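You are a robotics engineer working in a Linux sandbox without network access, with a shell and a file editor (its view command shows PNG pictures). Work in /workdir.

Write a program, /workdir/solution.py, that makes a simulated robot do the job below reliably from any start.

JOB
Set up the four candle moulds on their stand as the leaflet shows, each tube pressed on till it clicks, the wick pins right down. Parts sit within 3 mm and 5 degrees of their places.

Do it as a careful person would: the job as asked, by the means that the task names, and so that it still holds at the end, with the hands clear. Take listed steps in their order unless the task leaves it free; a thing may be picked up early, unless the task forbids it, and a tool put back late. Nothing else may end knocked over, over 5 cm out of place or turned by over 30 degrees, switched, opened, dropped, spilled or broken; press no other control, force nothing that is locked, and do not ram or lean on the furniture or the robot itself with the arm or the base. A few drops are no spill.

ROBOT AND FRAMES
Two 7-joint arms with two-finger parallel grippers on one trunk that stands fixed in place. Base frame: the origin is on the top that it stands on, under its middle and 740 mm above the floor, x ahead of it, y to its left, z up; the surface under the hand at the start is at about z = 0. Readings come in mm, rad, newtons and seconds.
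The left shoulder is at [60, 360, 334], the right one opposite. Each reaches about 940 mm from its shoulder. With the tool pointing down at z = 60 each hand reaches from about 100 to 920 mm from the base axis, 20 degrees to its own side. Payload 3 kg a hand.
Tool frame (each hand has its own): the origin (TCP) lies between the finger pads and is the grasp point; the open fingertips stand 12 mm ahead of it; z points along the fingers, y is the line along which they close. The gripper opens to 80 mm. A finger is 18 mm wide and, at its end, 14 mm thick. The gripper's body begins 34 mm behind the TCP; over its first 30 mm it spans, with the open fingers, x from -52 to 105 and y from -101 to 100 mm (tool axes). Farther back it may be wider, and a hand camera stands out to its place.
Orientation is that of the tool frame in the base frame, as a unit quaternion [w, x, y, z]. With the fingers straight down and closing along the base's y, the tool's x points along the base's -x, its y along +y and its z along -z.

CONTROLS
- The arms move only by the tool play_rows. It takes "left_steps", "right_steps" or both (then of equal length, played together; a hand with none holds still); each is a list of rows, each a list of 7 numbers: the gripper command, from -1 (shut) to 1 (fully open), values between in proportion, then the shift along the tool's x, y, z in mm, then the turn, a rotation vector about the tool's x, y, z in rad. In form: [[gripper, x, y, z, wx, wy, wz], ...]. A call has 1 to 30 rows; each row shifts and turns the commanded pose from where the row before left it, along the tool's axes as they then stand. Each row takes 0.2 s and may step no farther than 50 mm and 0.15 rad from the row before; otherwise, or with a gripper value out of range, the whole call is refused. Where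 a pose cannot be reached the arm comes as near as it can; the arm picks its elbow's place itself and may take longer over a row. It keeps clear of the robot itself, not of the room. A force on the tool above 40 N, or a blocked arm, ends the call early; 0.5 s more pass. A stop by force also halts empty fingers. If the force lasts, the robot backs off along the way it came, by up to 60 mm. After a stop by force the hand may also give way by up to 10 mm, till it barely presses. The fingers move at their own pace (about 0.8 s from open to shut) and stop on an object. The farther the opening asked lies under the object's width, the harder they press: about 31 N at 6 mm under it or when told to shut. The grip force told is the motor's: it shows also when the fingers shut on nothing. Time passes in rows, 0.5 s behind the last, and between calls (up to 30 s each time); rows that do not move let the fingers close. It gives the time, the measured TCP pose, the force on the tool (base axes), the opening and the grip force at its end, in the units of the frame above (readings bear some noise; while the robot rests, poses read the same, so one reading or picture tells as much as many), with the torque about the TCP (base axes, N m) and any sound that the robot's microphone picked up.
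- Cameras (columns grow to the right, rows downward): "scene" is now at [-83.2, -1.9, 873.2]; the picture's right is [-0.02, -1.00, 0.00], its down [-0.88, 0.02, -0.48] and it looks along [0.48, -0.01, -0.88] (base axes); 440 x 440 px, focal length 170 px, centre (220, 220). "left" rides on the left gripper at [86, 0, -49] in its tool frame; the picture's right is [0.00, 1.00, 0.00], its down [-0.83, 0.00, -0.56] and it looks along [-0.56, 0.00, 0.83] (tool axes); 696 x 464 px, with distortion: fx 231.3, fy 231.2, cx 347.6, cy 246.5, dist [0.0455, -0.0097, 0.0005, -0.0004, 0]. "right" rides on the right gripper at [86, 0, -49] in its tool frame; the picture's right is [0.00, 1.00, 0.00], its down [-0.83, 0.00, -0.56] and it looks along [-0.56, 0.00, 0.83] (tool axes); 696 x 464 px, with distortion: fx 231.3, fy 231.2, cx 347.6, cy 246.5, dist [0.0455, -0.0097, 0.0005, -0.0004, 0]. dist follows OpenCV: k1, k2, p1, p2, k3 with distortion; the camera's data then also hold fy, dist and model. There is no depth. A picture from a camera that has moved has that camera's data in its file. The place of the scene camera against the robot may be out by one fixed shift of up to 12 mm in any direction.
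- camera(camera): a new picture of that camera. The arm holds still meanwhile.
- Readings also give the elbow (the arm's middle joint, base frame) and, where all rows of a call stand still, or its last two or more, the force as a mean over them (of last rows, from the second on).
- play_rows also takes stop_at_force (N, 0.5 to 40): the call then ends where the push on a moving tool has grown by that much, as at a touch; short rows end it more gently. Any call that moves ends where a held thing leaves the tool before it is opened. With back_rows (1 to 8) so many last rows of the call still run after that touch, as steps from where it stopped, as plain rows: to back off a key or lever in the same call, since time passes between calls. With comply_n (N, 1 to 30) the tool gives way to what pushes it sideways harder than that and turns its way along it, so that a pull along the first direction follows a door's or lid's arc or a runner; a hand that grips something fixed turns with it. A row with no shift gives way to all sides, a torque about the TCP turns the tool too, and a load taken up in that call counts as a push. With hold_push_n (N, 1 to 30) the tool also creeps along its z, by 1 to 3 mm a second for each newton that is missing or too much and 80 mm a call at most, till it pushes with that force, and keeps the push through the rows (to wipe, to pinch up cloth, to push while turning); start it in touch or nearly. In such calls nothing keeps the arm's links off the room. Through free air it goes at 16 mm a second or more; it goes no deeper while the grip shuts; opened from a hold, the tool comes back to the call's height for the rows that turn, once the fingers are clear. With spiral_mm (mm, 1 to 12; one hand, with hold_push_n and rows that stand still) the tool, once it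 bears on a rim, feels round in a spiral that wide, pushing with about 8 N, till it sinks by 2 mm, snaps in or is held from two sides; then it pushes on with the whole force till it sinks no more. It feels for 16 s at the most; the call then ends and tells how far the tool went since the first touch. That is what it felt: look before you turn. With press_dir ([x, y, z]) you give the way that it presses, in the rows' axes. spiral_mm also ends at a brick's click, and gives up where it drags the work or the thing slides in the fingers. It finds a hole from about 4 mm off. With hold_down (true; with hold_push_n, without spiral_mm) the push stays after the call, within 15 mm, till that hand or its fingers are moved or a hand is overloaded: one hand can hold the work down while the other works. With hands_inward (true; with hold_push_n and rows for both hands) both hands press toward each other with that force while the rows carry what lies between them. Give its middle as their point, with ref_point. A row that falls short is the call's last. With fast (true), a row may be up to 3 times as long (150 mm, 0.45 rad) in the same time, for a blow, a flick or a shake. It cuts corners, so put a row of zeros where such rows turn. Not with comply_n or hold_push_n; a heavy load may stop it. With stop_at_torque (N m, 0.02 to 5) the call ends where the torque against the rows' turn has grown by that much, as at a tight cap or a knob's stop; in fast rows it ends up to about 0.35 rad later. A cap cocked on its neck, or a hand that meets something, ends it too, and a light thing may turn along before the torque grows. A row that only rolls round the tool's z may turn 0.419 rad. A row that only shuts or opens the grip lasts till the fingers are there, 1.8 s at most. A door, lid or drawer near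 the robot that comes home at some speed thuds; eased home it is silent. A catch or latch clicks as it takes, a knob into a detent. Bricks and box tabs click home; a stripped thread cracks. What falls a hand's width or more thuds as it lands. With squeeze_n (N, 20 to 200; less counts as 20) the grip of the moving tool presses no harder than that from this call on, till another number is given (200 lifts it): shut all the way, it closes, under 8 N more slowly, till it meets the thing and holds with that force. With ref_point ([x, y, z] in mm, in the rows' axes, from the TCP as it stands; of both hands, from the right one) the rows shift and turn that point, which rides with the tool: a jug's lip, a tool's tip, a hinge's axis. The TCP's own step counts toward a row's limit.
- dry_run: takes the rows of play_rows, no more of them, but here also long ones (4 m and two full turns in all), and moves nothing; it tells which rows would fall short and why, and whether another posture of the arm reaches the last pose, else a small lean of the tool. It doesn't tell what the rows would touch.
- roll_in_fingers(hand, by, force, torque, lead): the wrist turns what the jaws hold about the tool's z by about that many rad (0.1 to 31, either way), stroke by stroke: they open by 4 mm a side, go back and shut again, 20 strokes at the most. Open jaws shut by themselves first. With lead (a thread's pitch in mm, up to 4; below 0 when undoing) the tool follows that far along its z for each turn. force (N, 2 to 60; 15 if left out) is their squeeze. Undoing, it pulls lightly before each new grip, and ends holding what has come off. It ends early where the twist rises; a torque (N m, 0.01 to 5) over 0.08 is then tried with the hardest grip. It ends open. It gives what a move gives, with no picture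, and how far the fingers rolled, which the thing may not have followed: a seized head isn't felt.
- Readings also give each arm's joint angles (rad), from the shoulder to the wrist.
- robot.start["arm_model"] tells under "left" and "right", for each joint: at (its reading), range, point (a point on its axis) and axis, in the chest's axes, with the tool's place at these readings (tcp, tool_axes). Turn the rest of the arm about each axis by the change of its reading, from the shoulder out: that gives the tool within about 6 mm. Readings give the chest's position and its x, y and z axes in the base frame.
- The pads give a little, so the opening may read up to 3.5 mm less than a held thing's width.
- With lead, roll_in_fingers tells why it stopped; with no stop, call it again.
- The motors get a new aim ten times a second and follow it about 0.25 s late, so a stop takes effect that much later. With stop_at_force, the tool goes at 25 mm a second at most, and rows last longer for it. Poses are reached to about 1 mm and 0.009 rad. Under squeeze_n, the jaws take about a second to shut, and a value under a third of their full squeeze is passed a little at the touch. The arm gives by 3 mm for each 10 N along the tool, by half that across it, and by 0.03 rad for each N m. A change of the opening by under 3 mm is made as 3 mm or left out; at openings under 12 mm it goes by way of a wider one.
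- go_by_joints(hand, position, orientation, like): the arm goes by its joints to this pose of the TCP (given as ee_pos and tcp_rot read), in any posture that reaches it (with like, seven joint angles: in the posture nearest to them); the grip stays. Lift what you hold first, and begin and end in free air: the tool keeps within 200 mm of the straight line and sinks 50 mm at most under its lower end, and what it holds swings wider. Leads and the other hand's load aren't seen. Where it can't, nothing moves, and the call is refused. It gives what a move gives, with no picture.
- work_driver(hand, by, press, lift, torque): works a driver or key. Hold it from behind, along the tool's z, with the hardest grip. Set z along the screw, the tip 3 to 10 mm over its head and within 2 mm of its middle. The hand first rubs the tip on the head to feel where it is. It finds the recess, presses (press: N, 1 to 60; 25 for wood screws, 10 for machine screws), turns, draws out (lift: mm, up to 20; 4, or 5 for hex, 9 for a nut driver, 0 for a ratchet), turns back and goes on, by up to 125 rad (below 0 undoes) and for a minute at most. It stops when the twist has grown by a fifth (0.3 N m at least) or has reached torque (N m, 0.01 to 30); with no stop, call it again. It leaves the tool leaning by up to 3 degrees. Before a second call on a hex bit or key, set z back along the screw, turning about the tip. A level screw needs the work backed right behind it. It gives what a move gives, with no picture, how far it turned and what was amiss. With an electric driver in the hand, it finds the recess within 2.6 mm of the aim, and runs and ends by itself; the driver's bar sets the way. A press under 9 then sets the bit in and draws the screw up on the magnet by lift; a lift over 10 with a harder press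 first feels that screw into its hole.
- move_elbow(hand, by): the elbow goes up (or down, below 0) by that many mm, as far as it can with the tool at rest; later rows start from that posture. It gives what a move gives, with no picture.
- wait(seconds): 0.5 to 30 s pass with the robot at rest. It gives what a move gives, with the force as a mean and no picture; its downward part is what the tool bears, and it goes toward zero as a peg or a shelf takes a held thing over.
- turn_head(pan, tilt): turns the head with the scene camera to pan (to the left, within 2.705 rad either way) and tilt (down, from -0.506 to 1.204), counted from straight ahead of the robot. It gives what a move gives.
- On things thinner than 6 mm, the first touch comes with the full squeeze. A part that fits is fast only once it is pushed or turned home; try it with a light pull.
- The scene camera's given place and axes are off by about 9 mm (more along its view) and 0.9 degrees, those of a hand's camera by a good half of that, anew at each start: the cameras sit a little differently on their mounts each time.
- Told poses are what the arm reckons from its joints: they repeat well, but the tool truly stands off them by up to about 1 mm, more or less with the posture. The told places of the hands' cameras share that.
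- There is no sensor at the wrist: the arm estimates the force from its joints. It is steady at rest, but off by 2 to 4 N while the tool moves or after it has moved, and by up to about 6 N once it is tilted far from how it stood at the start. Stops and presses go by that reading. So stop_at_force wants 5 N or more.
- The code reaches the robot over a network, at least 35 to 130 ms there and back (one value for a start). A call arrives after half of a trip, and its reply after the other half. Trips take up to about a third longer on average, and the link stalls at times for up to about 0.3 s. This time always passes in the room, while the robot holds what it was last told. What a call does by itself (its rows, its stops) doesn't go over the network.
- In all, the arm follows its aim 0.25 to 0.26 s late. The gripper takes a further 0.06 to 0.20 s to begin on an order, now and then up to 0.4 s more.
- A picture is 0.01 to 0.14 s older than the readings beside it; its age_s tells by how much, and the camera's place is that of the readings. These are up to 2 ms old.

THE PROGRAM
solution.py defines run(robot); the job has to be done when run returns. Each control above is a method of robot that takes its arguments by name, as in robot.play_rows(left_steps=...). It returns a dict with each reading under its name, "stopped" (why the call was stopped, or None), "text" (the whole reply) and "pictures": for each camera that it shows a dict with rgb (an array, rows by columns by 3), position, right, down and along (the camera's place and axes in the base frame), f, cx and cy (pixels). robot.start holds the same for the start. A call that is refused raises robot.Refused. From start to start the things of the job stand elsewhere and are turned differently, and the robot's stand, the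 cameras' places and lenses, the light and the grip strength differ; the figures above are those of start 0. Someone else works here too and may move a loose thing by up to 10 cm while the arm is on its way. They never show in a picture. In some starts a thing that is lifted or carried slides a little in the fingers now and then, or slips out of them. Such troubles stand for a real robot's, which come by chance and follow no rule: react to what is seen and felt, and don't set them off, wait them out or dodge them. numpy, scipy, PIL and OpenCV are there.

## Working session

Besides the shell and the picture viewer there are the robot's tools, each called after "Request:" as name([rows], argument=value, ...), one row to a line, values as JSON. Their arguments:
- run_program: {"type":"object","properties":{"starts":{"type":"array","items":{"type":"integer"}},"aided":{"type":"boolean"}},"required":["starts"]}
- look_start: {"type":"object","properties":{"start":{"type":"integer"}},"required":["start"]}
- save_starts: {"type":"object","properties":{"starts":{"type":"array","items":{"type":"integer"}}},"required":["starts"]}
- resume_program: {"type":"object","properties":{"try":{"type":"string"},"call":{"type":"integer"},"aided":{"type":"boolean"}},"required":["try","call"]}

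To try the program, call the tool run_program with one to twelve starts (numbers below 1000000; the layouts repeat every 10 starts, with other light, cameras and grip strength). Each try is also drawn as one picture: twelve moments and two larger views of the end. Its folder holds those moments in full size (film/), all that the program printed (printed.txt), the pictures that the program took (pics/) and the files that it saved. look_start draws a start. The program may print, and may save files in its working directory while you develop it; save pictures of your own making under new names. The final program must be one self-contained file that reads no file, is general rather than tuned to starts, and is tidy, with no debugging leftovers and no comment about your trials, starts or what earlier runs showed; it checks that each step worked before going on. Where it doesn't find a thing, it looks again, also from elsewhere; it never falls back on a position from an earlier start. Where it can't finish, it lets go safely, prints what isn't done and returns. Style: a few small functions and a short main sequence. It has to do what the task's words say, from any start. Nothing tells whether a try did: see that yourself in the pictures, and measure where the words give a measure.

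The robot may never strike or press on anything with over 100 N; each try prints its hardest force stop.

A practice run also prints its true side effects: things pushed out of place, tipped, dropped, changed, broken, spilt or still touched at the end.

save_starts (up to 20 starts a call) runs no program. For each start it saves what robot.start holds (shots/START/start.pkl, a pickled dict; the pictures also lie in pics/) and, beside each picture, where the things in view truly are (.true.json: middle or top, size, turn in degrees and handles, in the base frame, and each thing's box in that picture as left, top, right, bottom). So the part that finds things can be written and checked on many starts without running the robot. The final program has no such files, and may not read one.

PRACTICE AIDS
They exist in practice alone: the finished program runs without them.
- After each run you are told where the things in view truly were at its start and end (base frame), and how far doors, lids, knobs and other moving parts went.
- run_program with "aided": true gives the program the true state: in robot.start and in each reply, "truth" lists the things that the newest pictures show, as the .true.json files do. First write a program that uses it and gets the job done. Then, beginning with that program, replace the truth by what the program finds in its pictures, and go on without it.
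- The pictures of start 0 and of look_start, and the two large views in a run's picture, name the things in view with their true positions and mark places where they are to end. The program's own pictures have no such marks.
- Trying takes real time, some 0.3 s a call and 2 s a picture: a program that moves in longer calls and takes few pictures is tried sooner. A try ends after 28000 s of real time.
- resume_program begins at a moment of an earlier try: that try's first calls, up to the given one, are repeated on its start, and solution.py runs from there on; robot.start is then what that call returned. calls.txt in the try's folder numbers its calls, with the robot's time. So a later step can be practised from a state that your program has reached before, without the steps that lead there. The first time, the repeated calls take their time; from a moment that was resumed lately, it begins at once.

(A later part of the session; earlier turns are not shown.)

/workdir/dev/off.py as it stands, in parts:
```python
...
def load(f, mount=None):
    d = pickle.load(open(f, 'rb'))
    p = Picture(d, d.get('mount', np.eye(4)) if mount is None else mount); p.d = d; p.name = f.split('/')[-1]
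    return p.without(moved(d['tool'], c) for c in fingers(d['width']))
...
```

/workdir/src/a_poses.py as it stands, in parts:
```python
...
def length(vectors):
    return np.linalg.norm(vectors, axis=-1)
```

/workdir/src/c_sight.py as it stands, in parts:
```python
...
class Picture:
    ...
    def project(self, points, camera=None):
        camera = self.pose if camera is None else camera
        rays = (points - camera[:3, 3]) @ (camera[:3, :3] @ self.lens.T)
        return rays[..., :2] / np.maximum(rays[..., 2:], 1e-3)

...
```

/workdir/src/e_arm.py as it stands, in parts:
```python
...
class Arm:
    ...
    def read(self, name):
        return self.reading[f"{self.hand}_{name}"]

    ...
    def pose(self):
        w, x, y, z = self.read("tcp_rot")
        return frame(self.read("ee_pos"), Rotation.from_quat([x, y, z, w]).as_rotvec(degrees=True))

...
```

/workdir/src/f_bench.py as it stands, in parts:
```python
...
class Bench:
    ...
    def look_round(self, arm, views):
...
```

Request:
run_program(starts=[130,131,132,133,134,135,136,137,138,139], aided=true)

```text
start 130: the program ran to its end; ended at 717 s after 690 calls; force stops 0; side effects: none; picture: runs/034_start130/film.png
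truly, at the start (base frame, mm): candle mould stand middle [322.0, 34.0, 70.0], turned -88.0 degrees; round foot middle [466.0, 178.0, 13.0], turned -63.0 degrees; square foot middle [297.0, 291.0, 13.0], turned -84.0 degrees; hexagonal foot middle [345.0, 366.0, 13.0], turned -77.0 degrees; oval foot middle [412.0, 369.0, 13.0], turned -86.0 degrees; wick bar middle [203.0, 129.0, 7.0], turned -95.0 degrees; wick pin middle [564.0, 365.0, 77.0], turned -122.0 degrees; wick pin middle [543.0, 331.0, 77.0], turned -122.0 degrees; wick pin middle [522.0, 296.0, 77.0], turned -122.0 degrees; wick pin middle [501.0, 262.0, 77.0], turned -122.0 degrees; round tube middle [192.0, -282.0, 40.0], turned -105.0 degrees; square tube middle [365.0, -338.0, 40.0], turned -111.0 degrees; hexagonal tube middle [227.0, -177.0, 40.0], turned -87.0 degrees; oval tube middle [246.0, -287.0, 40.0], turned -84.0 degrees; leaflet middle [552.0, -106.0, 133.0], turned -89.0 degrees; pin block middle [531.0, 313.0, 25.0], turned -122.0 degrees
truly, at the end (base frame, mm): candle mould stand middle [322.0, 34.0, 70.0], turned -88.0 degrees; round foot middle [318.0, 141.0, 24.0], turned -180.0 degrees; square foot middle [320.0, 69.0, 24.0], turned 92.0 degrees; hexagonal foot middle [323.0, -2.0, 24.0], turned -148.0 degrees; oval foot middle [326.0, -74.0, 24.0], turned -88.0 degrees; wick bar middle [321.0, 34.0, 129.0], turned -88.0 degrees; wick pin middle [325.0, -74.0, 84.0], turned 73.0 degrees; wick pin middle [323.0, -1.0, 84.0], turned -88.0 degrees; round tube middle [318.0, 141.0, 67.0], turned -164.0 degrees; square tube middle [320.0, 69.0, 67.0], turned 2.0 degrees; hexagonal tube middle [323.0, -2.0, 67.0], turned -147.0 degrees; oval tube middle [326.0, -74.0, 67.0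], turned -88.0 degrees; pin block middle [531.0, 314.0, 25.0], turned -121.0 degrees; square candle middle [660.0, -510.0, 41.0], turned -70.0 degrees; hexagonal candle middle [660.0, -430.0, 41.0], turned -90.0 degrees
Trouble: a part slipped out of the left hand.
All four moulds are set up.

start 131: the program ran to its end; ended at 604 s after 526 calls; force stops 0; side effects: none; picture: runs/034_start131/film.png
truly, at the start (base frame, mm): candle mould stand middle [301.0, 39.0, 70.0], turned -98.0 degrees; round foot middle [363.0, 272.0, 13.0], turned -105.0 degrees; hexagonal foot middle [352.0, 385.0, 13.0], turned -109.0 degrees; wick bar middle [179.0, 91.0, 7.0], turned -86.0 degrees; wick pin middle [471.0, 410.0, 77.0], turned -87.0 degrees; wick pin middle [473.0, 370.0, 77.0], turned -88.0 degrees; wick pin middle [475.0, 330.0, 77.0], turned -87.0 degrees; wick pin middle [477.0, 290.0, 77.0], turned -87.0 degrees; round tube middle [146.0, -242.0, 40.0], turned -71.0 degrees; square tube middle [452.0, -275.0, 40.0], turned -98.0 degrees; hexagonal tube middle [276.0, -227.0, 40.0], turned -103.0 degrees; oval tube middle [365.0, -220.0, 40.0], turned -113.0 degrees; leaflet middle [588.0, 21.0, 133.0], turned -76.0 degrees; pin block middle [473.0, 349.0, 25.0], turned -87.0 degrees
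truly, at the end (base frame, mm): candle mould stand middle [301.0, 39.0, 70.0], turned -98.0 degrees; square foot middle [306.0, 74.0, 24.0], turned -98.0 degrees; hexagonal foot middle [296.0, 4.0, 24.0], turned 142.0 degrees; oval foot middle [288.0, -67.0, 24.0], turned -96.0 degrees; wick bar middle [302.0, 39.0, 129.0], turned -98.0 degrees; wick pin middle [296.0, 4.0, 83.0], turned -97.0 degrees; wick pin middle [288.0, -67.0, 83.0], turned -143.0 degrees; square tube middle [306.0, 74.0, 67.0], turned -8.0 degrees; hexagonal tube middle [296.0, 4.0, 67.0], turned -157.0 degrees; oval tube middle [288.0, -67.0, 67.0], turned -97.0 degrees; pin block middle [473.0, 349.0, 25.0], turned -88.0 degrees; square candle middle [660.0, -510.0, 41.0], turned -70.0 degrees; hexagonal candle middle [660.0, -430.0, 41.0], turned -90.0 degrees
All four moulds are set up.

start 132: the program ran to its end; ended at 628 s after 559 calls; force stops 0; side effects: none; picture: runs/034_start132/film.png
truly, at the start (base frame, mm): candle mould stand middle [307.0, 25.0, 70.0], turned -87.0 degrees; round foot middle [351.0, 264.0, 13.0], turned -104.0 degrees; hexagonal foot middle [347.0, 364.0, 13.0], turned -76.0 degrees; wick pin middle [477.0, 359.0, 77.0], turned -103.0 degrees; wick pin middle [468.0, 320.0, 77.0], turned -103.0 degrees; wick pin middle [459.0, 281.0, 77.0], turned -103.0 degrees; wick pin middle [450.0, 242.0, 77.0], turned -103.0 degrees; round tube middle [207.0, -250.0, 40.0], turned -121.0 degrees; square tube middle [368.0, -354.0, 40.0], turned -84.0 degrees; hexagonal tube middle [296.0, -221.0, 40.0], turned -96.0 degrees; oval tube middle [372.0, -269.0, 40.0], turned -61.0 degrees; leaflet middle [584.0, -72.0, 133.0], turned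 -76.0 degrees; pin block middle [463.0, 300.0, 25.0], turned -103.0 degrees
truly, at the end (base frame, mm): candle mould stand middle [307.0, 25.0, 70.0], turned -87.0 degrees; hexagonal foot middle [310.0, -12.0, 24.0], turned -147.0 degrees; oval foot middle [314.0, -83.0, 24.0], turned -87.0 degrees; wick bar middle [308.0, 25.0, 129.0], turned -87.0 degrees; wick pin middle [314.0, -82.0, 84.0], turned -87.0 degrees; wick pin middle [310.0, -10.0, 84.0], turned -87.0 degrees; hexagonal tube middle [310.0, -12.0, 67.0], turned -26.0 degrees; oval tube middle [314.0, -83.0, 67.0], turned 94.0 degrees; pin block middle [462.0, 300.0, 25.0], turned -103.0 degrees; square candle middle [660.0, -510.0, 41.0], turned -70.0 degrees; hexagonal candle middle [660.0, -430.0, 41.0], turned -90.0 degrees
All four moulds are set up.

start 133: the program ran to its end; ended at 1442 s after 1216 calls; force stops 0; side effects: none; picture: runs/034_start133/film.png
truly, at the start (base frame, mm): candle mould stand middle [295.0, 4.0, 70.0], turned -84.0 degrees; round foot middle [367.0, 261.0, 13.0], turned -105.0 degrees; square foot middle [231.0, 233.0, 13.0], turned -66.0 degrees; hexagonal foot middle [368.0, 382.0, 13.0], turned -125.0 degrees; oval foot middle [267.0, 342.0, 13.0], turned -117.0 degrees; wick bar middle [168.0, -20.0, 7.0], turned -80.0 degrees; wick pin middle [461.0, 369.0, 77.0], turned -55.0 degrees; wick pin middle [483.0, 336.0, 77.0], turned -55.0 degrees; wick pin middle [506.0, 303.0, 77.0], turned -55.0 degrees; wick pin middle [529.0, 270.0, 77.0], turned -55.0 degrees; round tube middle [226.0, -276.0, 40.0], turned -111.0 degrees; square tube middle [348.0, -346.0, 40.0], turned -98.0 degrees; hexagonal tube middle [309.0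, -253.0, 40.0], turned -91.0 degrees; oval tube middle [378.0, -249.0, 40.0], turned -95.0 degrees; leaflet middle [578.0, -11.0, 133.0], turned -108.0 degrees; pin block middle [495.0, 318.0, 25.0], turned -55.0 degrees
truly, at the end (base frame, mm): candle mould stand middle [295.0, 4.0, 70.0], turned -84.0 degrees; round foot middle [284.0, 111.0, 24.0], turned -134.0 degrees; square foot middle [292.0, 40.0, 24.0], turned -84.0 degrees; hexagonal foot middle [299.0, -32.0, 24.0], turned 156.0 degrees; oval foot middle [306.0, -103.0, 24.0], turned -81.0 degrees; wick bar middle [159.0, -40.0, 7.0], turned -90.0 degrees; wick pin middle [461.0, 369.0, 77.0], turned -55.0 degrees; wick pin middle [483.0, 336.0, 77.0], turned -55.0 degrees; wick pin middle [506.0, 303.0, 77.0], turned -55.0 degrees; wick pin middle [529.0, 270.0, 77.0], turned -55.0 degrees; round tube middle [284.0, 111.0, 67.0], turned -156.0 degrees; square tube middle [292.0, 40.0, 67.0], turned 5.0 degrees; hexagonal tube middle [299.0, -32.0, 67.0], turned -144.0 degrees; oval tube middle [305.0, -243.0, 19.0], turned -96.0 degrees; pin block middle [495.0, 318.0, 25.0], turned -55.0 degrees; square candle middle [660.0, -510.0, 41.0], turned -70.0 degrees
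Trouble: a part slipped out of the right hand.
Trouble: the oval tube was not found.
Trouble: the oval tube was not found.
Trouble: the oval tube was not found.
Trouble: the oval tube was not found.
Trouble: the oval tube was not found.
Trouble: the oval tube was not found.
Trouble: the oval tube was not found.
Not set up: wick bar, oval tube, round mould's pin, square mould's pin, hexagonal mould's pin, oval mould's pin.

start 134: the program ran to its end; ended at 711 s after 777 calls; force stops 0; side effects: none; picture: runs/034_start134/film.png
truly, at the start (base frame, mm): candle mould stand middle [292.0, 49.0, 70.0], turned -92.0 degrees; round foot middle [376.0, 285.0, 13.0], turned -74.0 degrees; square foot middle [152.0, 247.0, 13.0], turned -124.0 degrees; hexagonal foot middle [423.0, 365.0, 13.0], turned -100.0 degrees; oval foot middle [190.0, 341.0, 13.0], turned -83.0 degrees; wick bar middle [186.0, 11.0, 7.0], turned -86.0 degrees; wick pin middle [530.0, 406.0, 77.0], turned -100.0 degrees; wick pin middle [523.0, 367.0, 77.0], turned -100.0 degrees; wick pin middle [516.0, 327.0, 77.0], turned -100.0 degrees; wick pin middle [509.0, 288.0, 77.0], turned -100.0 degrees; round tube middle [170.0, -292.0, 40.0], turned -113.0 degrees; square tube middle [438.0, -239.0, 40.0], turned -126.0 degrees; hexagonal tube middle [259.0, -184.0, 40.0], turned -79.0 degrees; oval tube middle [443.0, -153.0, 40.0], turned -126.0 degrees; hexagonal candle middle [660.0, -380.0, 41.0], turned -90.0 degrees; square candle middle [660.0, -460.0, 41.0], turned -70.0 degrees
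truly, at the end (base frame, mm): candle mould stand middle [292.0, 49.0, 70.0], turned -92.0 degrees; hexagonal foot middle [290.0, 13.0, 24.0], turned -152.0 degrees; oval foot middle [288.0, -59.0, 24.0], turned -90.0 degrees; wick bar middle [291.0, 49.0, 129.0], turned 88.0 degrees; wick pin middle [288.0, -59.0, 83.0], turned -91.0 degrees; wick pin middle [290.0, 13.0, 83.0], turned -92.0 degrees; round tube middle [294.0, 157.0, 67.0], turned 171.0 degrees; square tube middle [292.0, 86.0, 67.0], turned -92.0 degrees; hexagonal tube middle [290.0, 13.0, 67.0], turned -92.0 degrees; oval tube middle [288.0, -59.0, 67.0], turned -92.0 degrees; pin block middle [517.0, 346.0, 25.0], turned -100.0 degrees; square candle middle [660.0, -460.0, 41.0], turned -70.0 degrees
All four moulds are set up.

start 135: the program ran to its end; ended at 748 s after 703 calls; force stops 0; side effects: none; picture: runs/034_start135/film.png
truly, at the start (base frame, mm): candle mould stand middle [265.0, 39.0, 70.0], turned -94.0 degrees; round foot middle [311.0, 288.0, 13.0], turned -92.0 degrees; square foot middle [222.0, 287.0, 13.0], turned -72.0 degrees; hexagonal foot middle [314.0, 397.0, 13.0], turned -74.0 degrees; wick bar middle [141.0, 56.0, 7.0], turned -97.0 degrees; wick pin middle [451.0, 377.0, 77.0], turned -104.0 degrees; wick pin middle [442.0, 339.0, 77.0], turned -104.0 degrees; wick pin middle [432.0, 300.0, 77.0], turned -104.0 degrees; wick pin middle [423.0, 261.0, 77.0], turned -104.0 degrees; round tube middle [296.0, -308.0, 40.0], turned -107.0 degrees; square tube middle [409.0, -276.0, 40.0], turned -85.0 degrees; hexagonal tube middle [185.0, -210.0, 40.0], turned -123.0 degrees; oval tube middle [335.0, -206.0, 40.0], turned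 -84.0 degrees; leaflet middle [575.0, -87.0, 133.0], turned -90.0 degrees; pin block middle [436.0, 318.0, 25.0], turned -104.0 degrees
truly, at the end (base frame, mm): candle mould stand middle [265.0, 39.0, 70.0], turned -94.0 degrees; square foot middle [267.0, 75.0, 24.0], turned 86.0 degrees; hexagonal foot middle [262.0, 4.0, 24.0], turned -154.0 degrees; oval foot middle [258.0, -67.0, 24.0], turned 86.0 degrees; wick bar middle [265.0, 39.0, 129.0], turned -94.0 degrees; wick pin middle [258.0, -68.0, 83.0], turned -154.0 degrees; wick pin middle [263.0, 4.0, 83.0], turned -94.0 degrees; round tube middle [273.0, 148.0, 67.0], turned 177.0 degrees; square tube middle [267.0, 75.0, 67.0], turned -4.0 degrees; hexagonal tube middle [262.0, 4.0, 67.0], turned -34.0 degrees; oval tube middle [258.0, -67.0, 67.0], turned -94.0 degrees; pin block middle [436.0, 319.0, 25.0], turned -104.0 degrees; square candle middle [610.0, -510.0, 41.0], turned -70.0 degrees; hexagonal candle middle [610.0, -430.0, 41.0], turned -90.0 degrees
All four moulds are set up.

start 136: the program ran to its end; ended at 1349 s after 1257 calls; force stops 1, the hardest at 40 N; side effects: none; picture: runs/034_start136/film.png
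truly, at the start (base frame, mm): candle mould stand middle [257.0, 0.0, 70.0], turned -99.0 degrees; round foot middle [301.0, 253.0, 13.0], turned -77.0 degrees; square foot middle [223.0, 276.0, 13.0], turned -112.0 degrees; hexagonal foot middle [318.0, 345.0, 13.0], turned -85.0 degrees; oval foot middle [145.0, 243.0, 13.0], turned -59.0 degrees; wick bar middle [133.0, -51.0, 7.0], turned -94.0 degrees; wick pin middle [405.0, 385.0, 77.0], turned -65.0 degrees; wick pin middle [422.0, 349.0, 77.0], turned -65.0 degrees; wick pin middle [439.0, 313.0, 77.0], turned -65.0 degrees; wick pin middle [456.0, 277.0, 77.0], turned -65.0 degrees; round tube middle [186.0, -297.0, 40.0], turned -102.0 degrees; square tube middle [419.0, -338.0, 40.0], turned -119.0 degrees; hexagonal tube middle [233.0, -252.0, 40.0], turned -81.0 degrees; oval tube middle [406.0, -217.0, 40.0], turned -109.0 degrees; leaflet middle [575.0, -122.0, 133.0], turned -90.0 degrees; pin block middle [430.0, 330.0, 25.0], turned -65.0 degrees
truly, at the end (base frame, mm): candle mould stand middle [257.0, 0.0, 70.0], turned -99.0 degrees; round foot middle [273.0, 107.0, 24.0], turned -57.0 degrees; square foot middle [262.0, 35.0, 24.0], turned 81.0 degrees; hexagonal foot middle [251.0, -35.0, 24.0], turned -99.0 degrees; oval foot middle [241.0, -106.0, 24.0], turned 80.0 degrees; wick bar middle [400.0, 81.0, 7.0], turned -90.0 degrees; wick pin middle [405.0, 385.0, 77.0], turned -65.0 degrees; wick pin middle [422.0, 349.0, 77.0], turned -65.0 degrees; wick pin middle [439.0, 313.0, 77.0], turned -65.0 degrees; wick pin middle [456.0, 277.0, 77.0], turned -65.0 degrees; round tube middle [273.0, 107.0, 67.0], turned -174.0 degrees; square tube middle [262.0, 35.0, 67.0], turned -99.0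 degrees; hexagonal tube middle [251.0, -35.0, 67.0], turned -159.0 degrees; oval tube middle [390.0, -166.0, 19.0], turned -105.0 degrees; pin block middle [430.0, 330.0, 25.0], turned -65.0 degrees; square candle middle [610.0, -510.0, 41.0], turned -70.0 degrees
Trouble: a part slipped out of the left hand.
Trouble: a part slipped out of the right hand.
Trouble: the oval tube was not found.
Trouble: the oval tube was not found.
Trouble: the oval tube was not found.
Trouble: the oval tube was not found.
Trouble: the oval tube was not found.
Trouble: the oval tube was not found.
Not set up: wick bar, oval tube, round mould's pin, square mould's pin, hexagonal mould's pin, oval mould's pin.

start 137: the program ran to its end; ended at 667 s after 633 calls; force stops 0; side effects: none; picture: runs/034_start137/film.png
truly, at the start (base frame, mm): candle mould stand middle [331.0, 21.0, 70.0], turned -94.0 degrees; round foot middle [373.0, 267.0, 13.0], turned -81.0 degrees; square foot middle [299.0, 264.0, 13.0], turned -57.0 degrees; hexagonal foot middle [370.0, 354.0, 13.0], turned -75.0 degrees; oval foot middle [252.0, 395.0, 13.0], turned -96.0 degrees; wick bar middle [213.0, 127.0, 7.0], turned -88.0 degrees; wick pin middle [455.0, 319.0, 77.0], turned -91.0 degrees; wick pin middle [455.0, 279.0, 77.0], turned -91.0 degrees; wick pin middle [454.0, 239.0, 77.0], turned -91.0 degrees; wick pin middle [453.0, 199.0, 77.0], turned -91.0 degrees; round tube middle [226.0, -329.0, 40.0], turned -97.0 degrees; square tube middle [349.0, -300.0, 40.0], turned -96.0 degrees; hexagonal tube middle [202.0, -243.0, 40.0], turned -116.0 degrees; oval tube middle [329.0, -208.0, 40.0], turned -96.0 degrees; leaflet middle [563.0, -93.0, 133.0], turned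 -106.0 degrees; pin block middle [453.0, 258.0, 25.0], turned -91.0 degrees
truly, at the end (base frame, mm): candle mould stand middle [331.0, 21.0, 70.0], turned -94.0 degrees; round foot middle [337.0, 128.0, 24.0], turned -67.0 degrees; square foot middle [333.0, 56.0, 24.0], turned -94.0 degrees; hexagonal foot middle [329.0, -15.0, 24.0], turned -154.0 degrees; oval foot middle [324.0, -88.0, 24.0], turned -94.0 degrees; wick bar middle [331.0, 22.0, 129.0], turned -94.0 degrees; wick pin middle [324.0, -86.0, 84.0], turned -79.0 degrees; wick pin middle [329.0, -14.0, 84.0], turned -94.0 degrees; round tube middle [337.0, 128.0, 67.0], turned -128.0 degrees; square tube middle [333.0, 56.0, 67.0], turned -4.0 degrees; hexagonal tube middle [329.0, -15.0, 67.0], turned -94.0 degrees; oval tube middle [324.0, -88.0, 67.0], turned -94.0 degrees; square candle middle [660.0, -510.0, 41.0], turned -70.0 degrees; pin block middle [453.0, 258.0, 25.0], turned -91.0 degrees; hexagonal candle middle [660.0, -430.0, 41.0], turned -90.0 degrees
Trouble: a part slipped out of the right hand.
All four moulds are set up.

start 138: the program ran to its end; ended at 636 s after 574 calls; force stops 0; side effects: none; picture: runs/034_start138/film.png
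truly, at the start (base frame, mm): candle mould stand middle [294.0, 51.0, 70.0], turned -92.0 degrees; round foot middle [363.0, 297.0, 13.0], turned -97.0 degrees; square foot middle [283.0, 329.0, 13.0], turned -59.0 degrees; hexagonal foot middle [371.0, 418.0, 13.0], turned -85.0 degrees; oval foot middle [197.0, 369.0, 13.0], turned -102.0 degrees; wick bar middle [170.0, 40.0, 7.0], turned -77.0 degrees; wick pin middle [447.0, 410.0, 77.0], turned -55.0 degrees; wick pin middle [470.0, 378.0, 77.0], turned -55.0 degrees; wick pin middle [493.0, 345.0, 77.0], turned -55.0 degrees; wick pin middle [516.0, 312.0, 77.0], turned -55.0 degrees; round tube middle [236.0, -306.0, 40.0], turned -123.0 degrees; square tube middle [348.0, -299.0, 40.0], turned -69.0 degrees; hexagonal tube middle [196.0, -189.0, 40.0], turned -74.0 degrees; oval tube middle [305.0, -175.0, 40.0], turned -87.0 degrees; leaflet middle [573.0, -22.0, 133.0], turned -108.0 degrees; pin block middle [481.0, 360.0, 25.0], turned -55.0 degrees
truly, at the end (base frame, mm): candle mould stand middle [294.0, 51.0, 70.0], turned -92.0 degrees; square foot middle [295.0, 88.0, 24.0], turned -92.0 degrees; hexagonal foot middle [292.0, 16.0, 24.0], turned -152.0 degrees; oval foot middle [291.0, -56.0, 24.0], turned -92.0 degrees; wick bar middle [294.0, 51.0, 129.0], turned -92.0 degrees; wick pin middle [292.0, 16.0, 83.0], turned -91.0 degrees; wick pin middle [290.0, -57.0, 83.0], turned -107.0 degrees; round tube middle [298.0, 159.0, 67.0], turned -166.0 degrees; square tube middle [295.0, 88.0, 67.0], turned -2.0 degrees; hexagonal tube middle [292.0, 16.0, 67.0], turned 28.0 degrees; oval tube middle [291.0, -56.0, 67.0], turned 88.0 degrees; pin block middle [481.0, 360.0, 25.0], turned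 -55.0 degrees; square candle middle [660.0, -460.0, 41.0], turned -70.0 degrees
All four moulds are set up.

start 139: the program ran to its end; ended at 619 s after 561 calls; force stops 0; side effects: none; picture: runs/034_start139/film.png
truly, at the start (base frame, mm): candle mould stand middle [324.0, 18.0, 70.0], turned -80.0 degrees; round foot middle [467.0, 173.0, 13.0], turned -76.0 degrees; square foot middle [175.0, 228.0, 13.0], turned -66.0 degrees; hexagonal foot middle [382.0, 301.0, 13.0], turned -91.0 degrees; oval foot middle [287.0, 252.0, 13.0], turned -104.0 degrees; wick bar middle [158.0, -22.0, 7.0], turned -99.0 degrees; wick pin middle [518.0, 364.0, 77.0], turned -95.0 degrees; wick pin middle [515.0, 324.0, 77.0], turned -95.0 degrees; wick pin middle [511.0, 284.0, 77.0], turned -95.0 degrees; wick pin middle [507.0, 244.0, 77.0], turned -95.0 degrees; round tube middle [238.0, -352.0, 40.0], turned -106.0 degrees; square tube middle [350.0, -314.0, 40.0], turned -54.0 degrees; hexagonal tube middle [249.0, -223.0, 40.0], turned -64.0 degrees; oval tube middle [416.0, -216.0, 40.0], turned -79.0 degrees; pin block middle [512.0, 303.0, 25.0], turned -95.0 degrees; leaflet middle [576.0, -138.0, 133.0], turned -95.0 degrees
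truly, at the end (base frame, mm): candle mould stand middle [324.0, 18.0, 70.0], turned -80.0 degrees; square foot middle [317.0, 53.0, 24.0], turned -80.0 degrees; hexagonal foot middle [330.0, -17.0, 24.0], turned -140.0 degrees; oval foot middle [343.0, -88.0, 24.0], turned -80.0 degrees; wick bar middle [324.0, 18.0, 129.0], turned -80.0 degrees; wick pin middle [343.0, -88.0, 84.0], turned -80.0 degrees; wick pin middle [331.0, -17.0, 84.0], turned -81.0 degrees; round tube middle [306.0, 124.0, 67.0], turned 172.0 degrees; square tube middle [317.0, 53.0, 67.0], turned 100.0 degrees; hexagonal tube middle [330.0, -17.0, 67.0], turned 40.0 degrees; oval tube middle [343.0, -88.0, 67.0], turned -80.0 degrees; pin block middle [512.0, 303.0, 25.0], turned -95.0 degrees; square candle middle [660.0, -510.0, 41.0], turned -70.0 degrees; hexagonal candle middle [660.0, -430.0, 41.0], turned -90.0 degrees
All four moulds are set up.
```

```bash
cd /workdir; python dev/sum.py '034_*' | cut -c1-190; for s in 130 133 136 137; do echo == $s; grep -B6 'LOSS' runs/034_start$s/log.txt | grep 'LOSS\|deliver\|grip .* 0 =>\|~' | cut -c1-230; done; grep -B4 -A3 'above 40\|over 40\|limit' runs/034_start136/log.txt | cut -c1-250 | head -20
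```

```text
start130  roufL squfR hexfL ovafL routL squtR hextL ovatL> ovatLSLIP# ovatL wicbL@ roupL squpL hexpL ovapL | minag 0.43 worst 1.2 cpu 85.7 elb 444.9
start131  roufL squfR@ hexfL ovafL> ovafL routR squtR hextL ovatR wicbR roupL squpL hexpL ovapL | minag 0.55 worst 2.2 cpu 35.5 elb 490.9
start132  roufR squfR@ hexfL ovafR> ovafL routL squtR@!P hextL ovatR wicbR roupR squpL hexpL ovapL | minag 0.43 worst 1.5 cpu 41.3 elb 447.0
start133  roufR@ squfR> squfR squfR@ hexfL ovafR> ovafL wicbR> routL squtR hextL ovatRSLIP######## | minag 0.67 worst 139.6 round pin [] square pin [] hexagonal pin [] oval tube z-3.0 t90 ov
start134  roufR squfR> squfR squfR hexfL ovafR> ovafL wicbR> routR> routL squtR hextL ovatR wicbR roupL squpL hexpL ovapL | minag 0.72 worst 1.8 cpu 73.0 elb 495.2
start135  roufR squfR> squfR@ hexfLm hexfLm hexfL@ ovafR> ovafLU wicbR> routL squtR hextL ovatL wicbR roupR squpL hexpL ovapL | minag 0.54 worst 1.8 cpu 75.0 elb 436.9
start136  roufR squfRm squfRm squfR hexfR ovafR> ovafR wicbL>SLIP# wicbL> routL squtR hextL ovatRSLIP####### | minag 0.66 worst 161.2 round pin [] square pin [] hexagonal pin [] oval tube z-
start137  roufR squfR>SLIP# squfR hexfL ovafL> ovafL ovafLm ovafL routLm routL squtL hextL ovatL wicbR roupR squpL hexpL ovapL | minag 0.60 worst 1.7 cpu 43.9 elb 444.1
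start138  roufR squfR@ hexfL@ ovafR> ovafL routL squtL hextL ovatL wicbL roupL squpL hexpL ovapL | minag 0.55 worst 1.2 cpu 70.4 elb 429.0
start139  roufR squfR@ hexfL@ ovafR> ovafL routL squtL hextL ovatL> ovatR wicbL@ roupL squpL hexpL ovapL | minag 0.62 worst 0.9 cpu 45.4 elb 467.2
== 130
 391.9 #385   grip left 0 => 37.70
 393.2 #386   LOSS 1.3 s after grip at [280.1, -279.1, 72.3] truth []
== 133
 527.2 #488   grip right 0 => 37.40
 528.4 #489   deliver  <oval tube right cost 24 lean -0 shift 0 askew -0 [ 378.4 -249.2   71. ]@85.4 -> [ 306.  -103.5   98. ]@95.5>
 529.7 #490    LOSS 2.5 s after grip at [379.6, -249.3, 70.8] truth [('oval tube', [306.0, -242.0, 22.0], 93)]
== 136
 289.3 #317   grip left 0 => 25.70
 290.5 #318   LOSS 1.2 s after grip at [144.0, 88.2, 16.3] truth []
 580.1 #629   grip right 0 => 37.40
 581.2 #630   deliver  <oval tube right cost 30 lean -10 shift 0 askew -0 [ 406.4 -215.7   72.4]@70.9 -> [ 241.7 -106.4   99.6]@81.8>
 583.3 #632    LOSS 3.2 s after grip at [405.0, -216.5, 72.7] truth [('oval tube', [395.0, -168.0, 19.0], 89)]
== 137
 150.8 #140   grip right 0 => 43.80
 152.0 #141   deliver  <square foot right cost 71 lean -0 shift 0 askew 15 [297.6 265.7  19. ]@138.0 -> [320. 280.  19.]@150.0 ASIDE>
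 154.6 #145    LOSS 3.8 s after grip at [299.4, 264.1, 18.9] truth []
 154.4 #129    fit20 weigh [ 2.5 -0.3  0.1 -0.1  0.1  0.5] [262.1  39.5 154.2]@82.2 ([262.0, 39.0], 154.0, 82.0, 0)
 154.4 #129    fit20 locate_stand stand [-0.2  0.  -0.2 -0.  -0.  -0.1] agree 0.94 [256.    1.3  -0.2]@-98.4 ([257.0, 0.0, 70.0], -99.0, 0, 0.0)
 155.8 #131    fit21 weigh [ 0.2  0.9 -0.1  0.   0.8  0.1] [259.9  36.3  27.5]@81.5 ([261.0, 35.0], 28.0, 81.0, 0)
 155.8 #131    fit21 locate_stand stand [-0.4 -0.4 -0.2 -0.   0.1  0.1] agree 0.89 [255.7   1.7  -0.2]@-98.3 ([257.0, 0.0, 70.0], -99.0, 0, 0.0)
 158.3 #133     ~ [262.3, 34.9, 28.5] [0.2, 0.4, 1.0] 43.3 stopped in row 5 (right hand): the force on the tool passed its limit at 40 N 
 158.3 #133    lower => -1.34
 159.3 #134    grip right 58.20 => 58.30
 160.2 #136     fit22 locate_stand stand [ 0.5  0.1 -0.3 -0.   0.1 -0.1] agree 0.99 [255.8   1.2  -0.3]@-98.4 ([257.0, 0.0, 70.0], -99.0, 0, 0.0)
```

```bash
cd /workdir; cat > /tmp/t.py <<'EOF'
exec(open('/workdir/dev/off.py').read())
ims = []
for run in ('034_start133', '034_start136'):
    fs = sorted(glob.glob(f'runs/{run}/p*look_round.pkl'))[-16:]
    for f in fs:
        p = load(f); t = [t for t in p.d['truth'] or [] if t['name'] == 'oval tube']
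        if not t: continue
        c = np.array(t[0]['centre']); u, v = p.project(c[None])[0].astype(int); d = length(c - p.pose[:3, 3])
        r = int(60 * 231 / d) + 4
        if r < u < 696 - r and r < v < 464 - r and d < 420:
            im = (cv2.cvtColor(p.lab, cv2.COLOR_Lab2RGB) * 255).clip(0, 255).astype(np.uint8)[v - r:v + r, u - r:u + r]
            ims.append(cv2.resize(im, (220, 220), interpolation=cv2.INTER_CUBIC))
    print(run, len(fs), len(ims), t)
ims = ims[:14] + [np.zeros_like(ims[0])] * (14 - len(ims))
Image.fromarray(np.vstack([np.hstack(ims[:7]), np.hstack(ims[7:])])).save('v/lying.png')
EOF
python /tmp/t.py
```

```text
034_start133 16 5 [{'name': 'oval tube', 'centre': [305.0, -243.0, 19.0], 'size': [54.0, 38.0, 80.0], 'yaw': -96.0, 'tilt': 90, 'foot_top_z': [-3.0, 41.0]}]
034_start136 16 11 [{'name': 'oval tube', 'centre': [390.0, -166.0, 19.0], 'size': [54.0, 38.0, 80.0], 'yaw': -105.0, 'tilt': 90, 'foot_top_z': [-3.0, 41.0]}]
```

```bash
cd /workdir; ls; wc -l src/*.py; cat mk.sh
```

```text
__pycache__
dev
mk.sh
pics
runs
shots
solution.py
src
src_old0
src_old1
src_old2
src_old3
start0
v
   68 src/a_poses.py
  154 src/b_things.py
  174 src/c_sight.py
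   57 src/d_room.py
  129 src/e_arm.py
  195 src/f_bench.py
  121 src/g_plan.py
  216 src/h_moves.py
   75 src/z_main.py
 1189 total
#!/bin/sh
# mk.sh [extra files]: builds solution.py
cd /workdir; cat src/*.py "$@" > solution.py; python -m py_compile solution.py; wc -l solution.py
```

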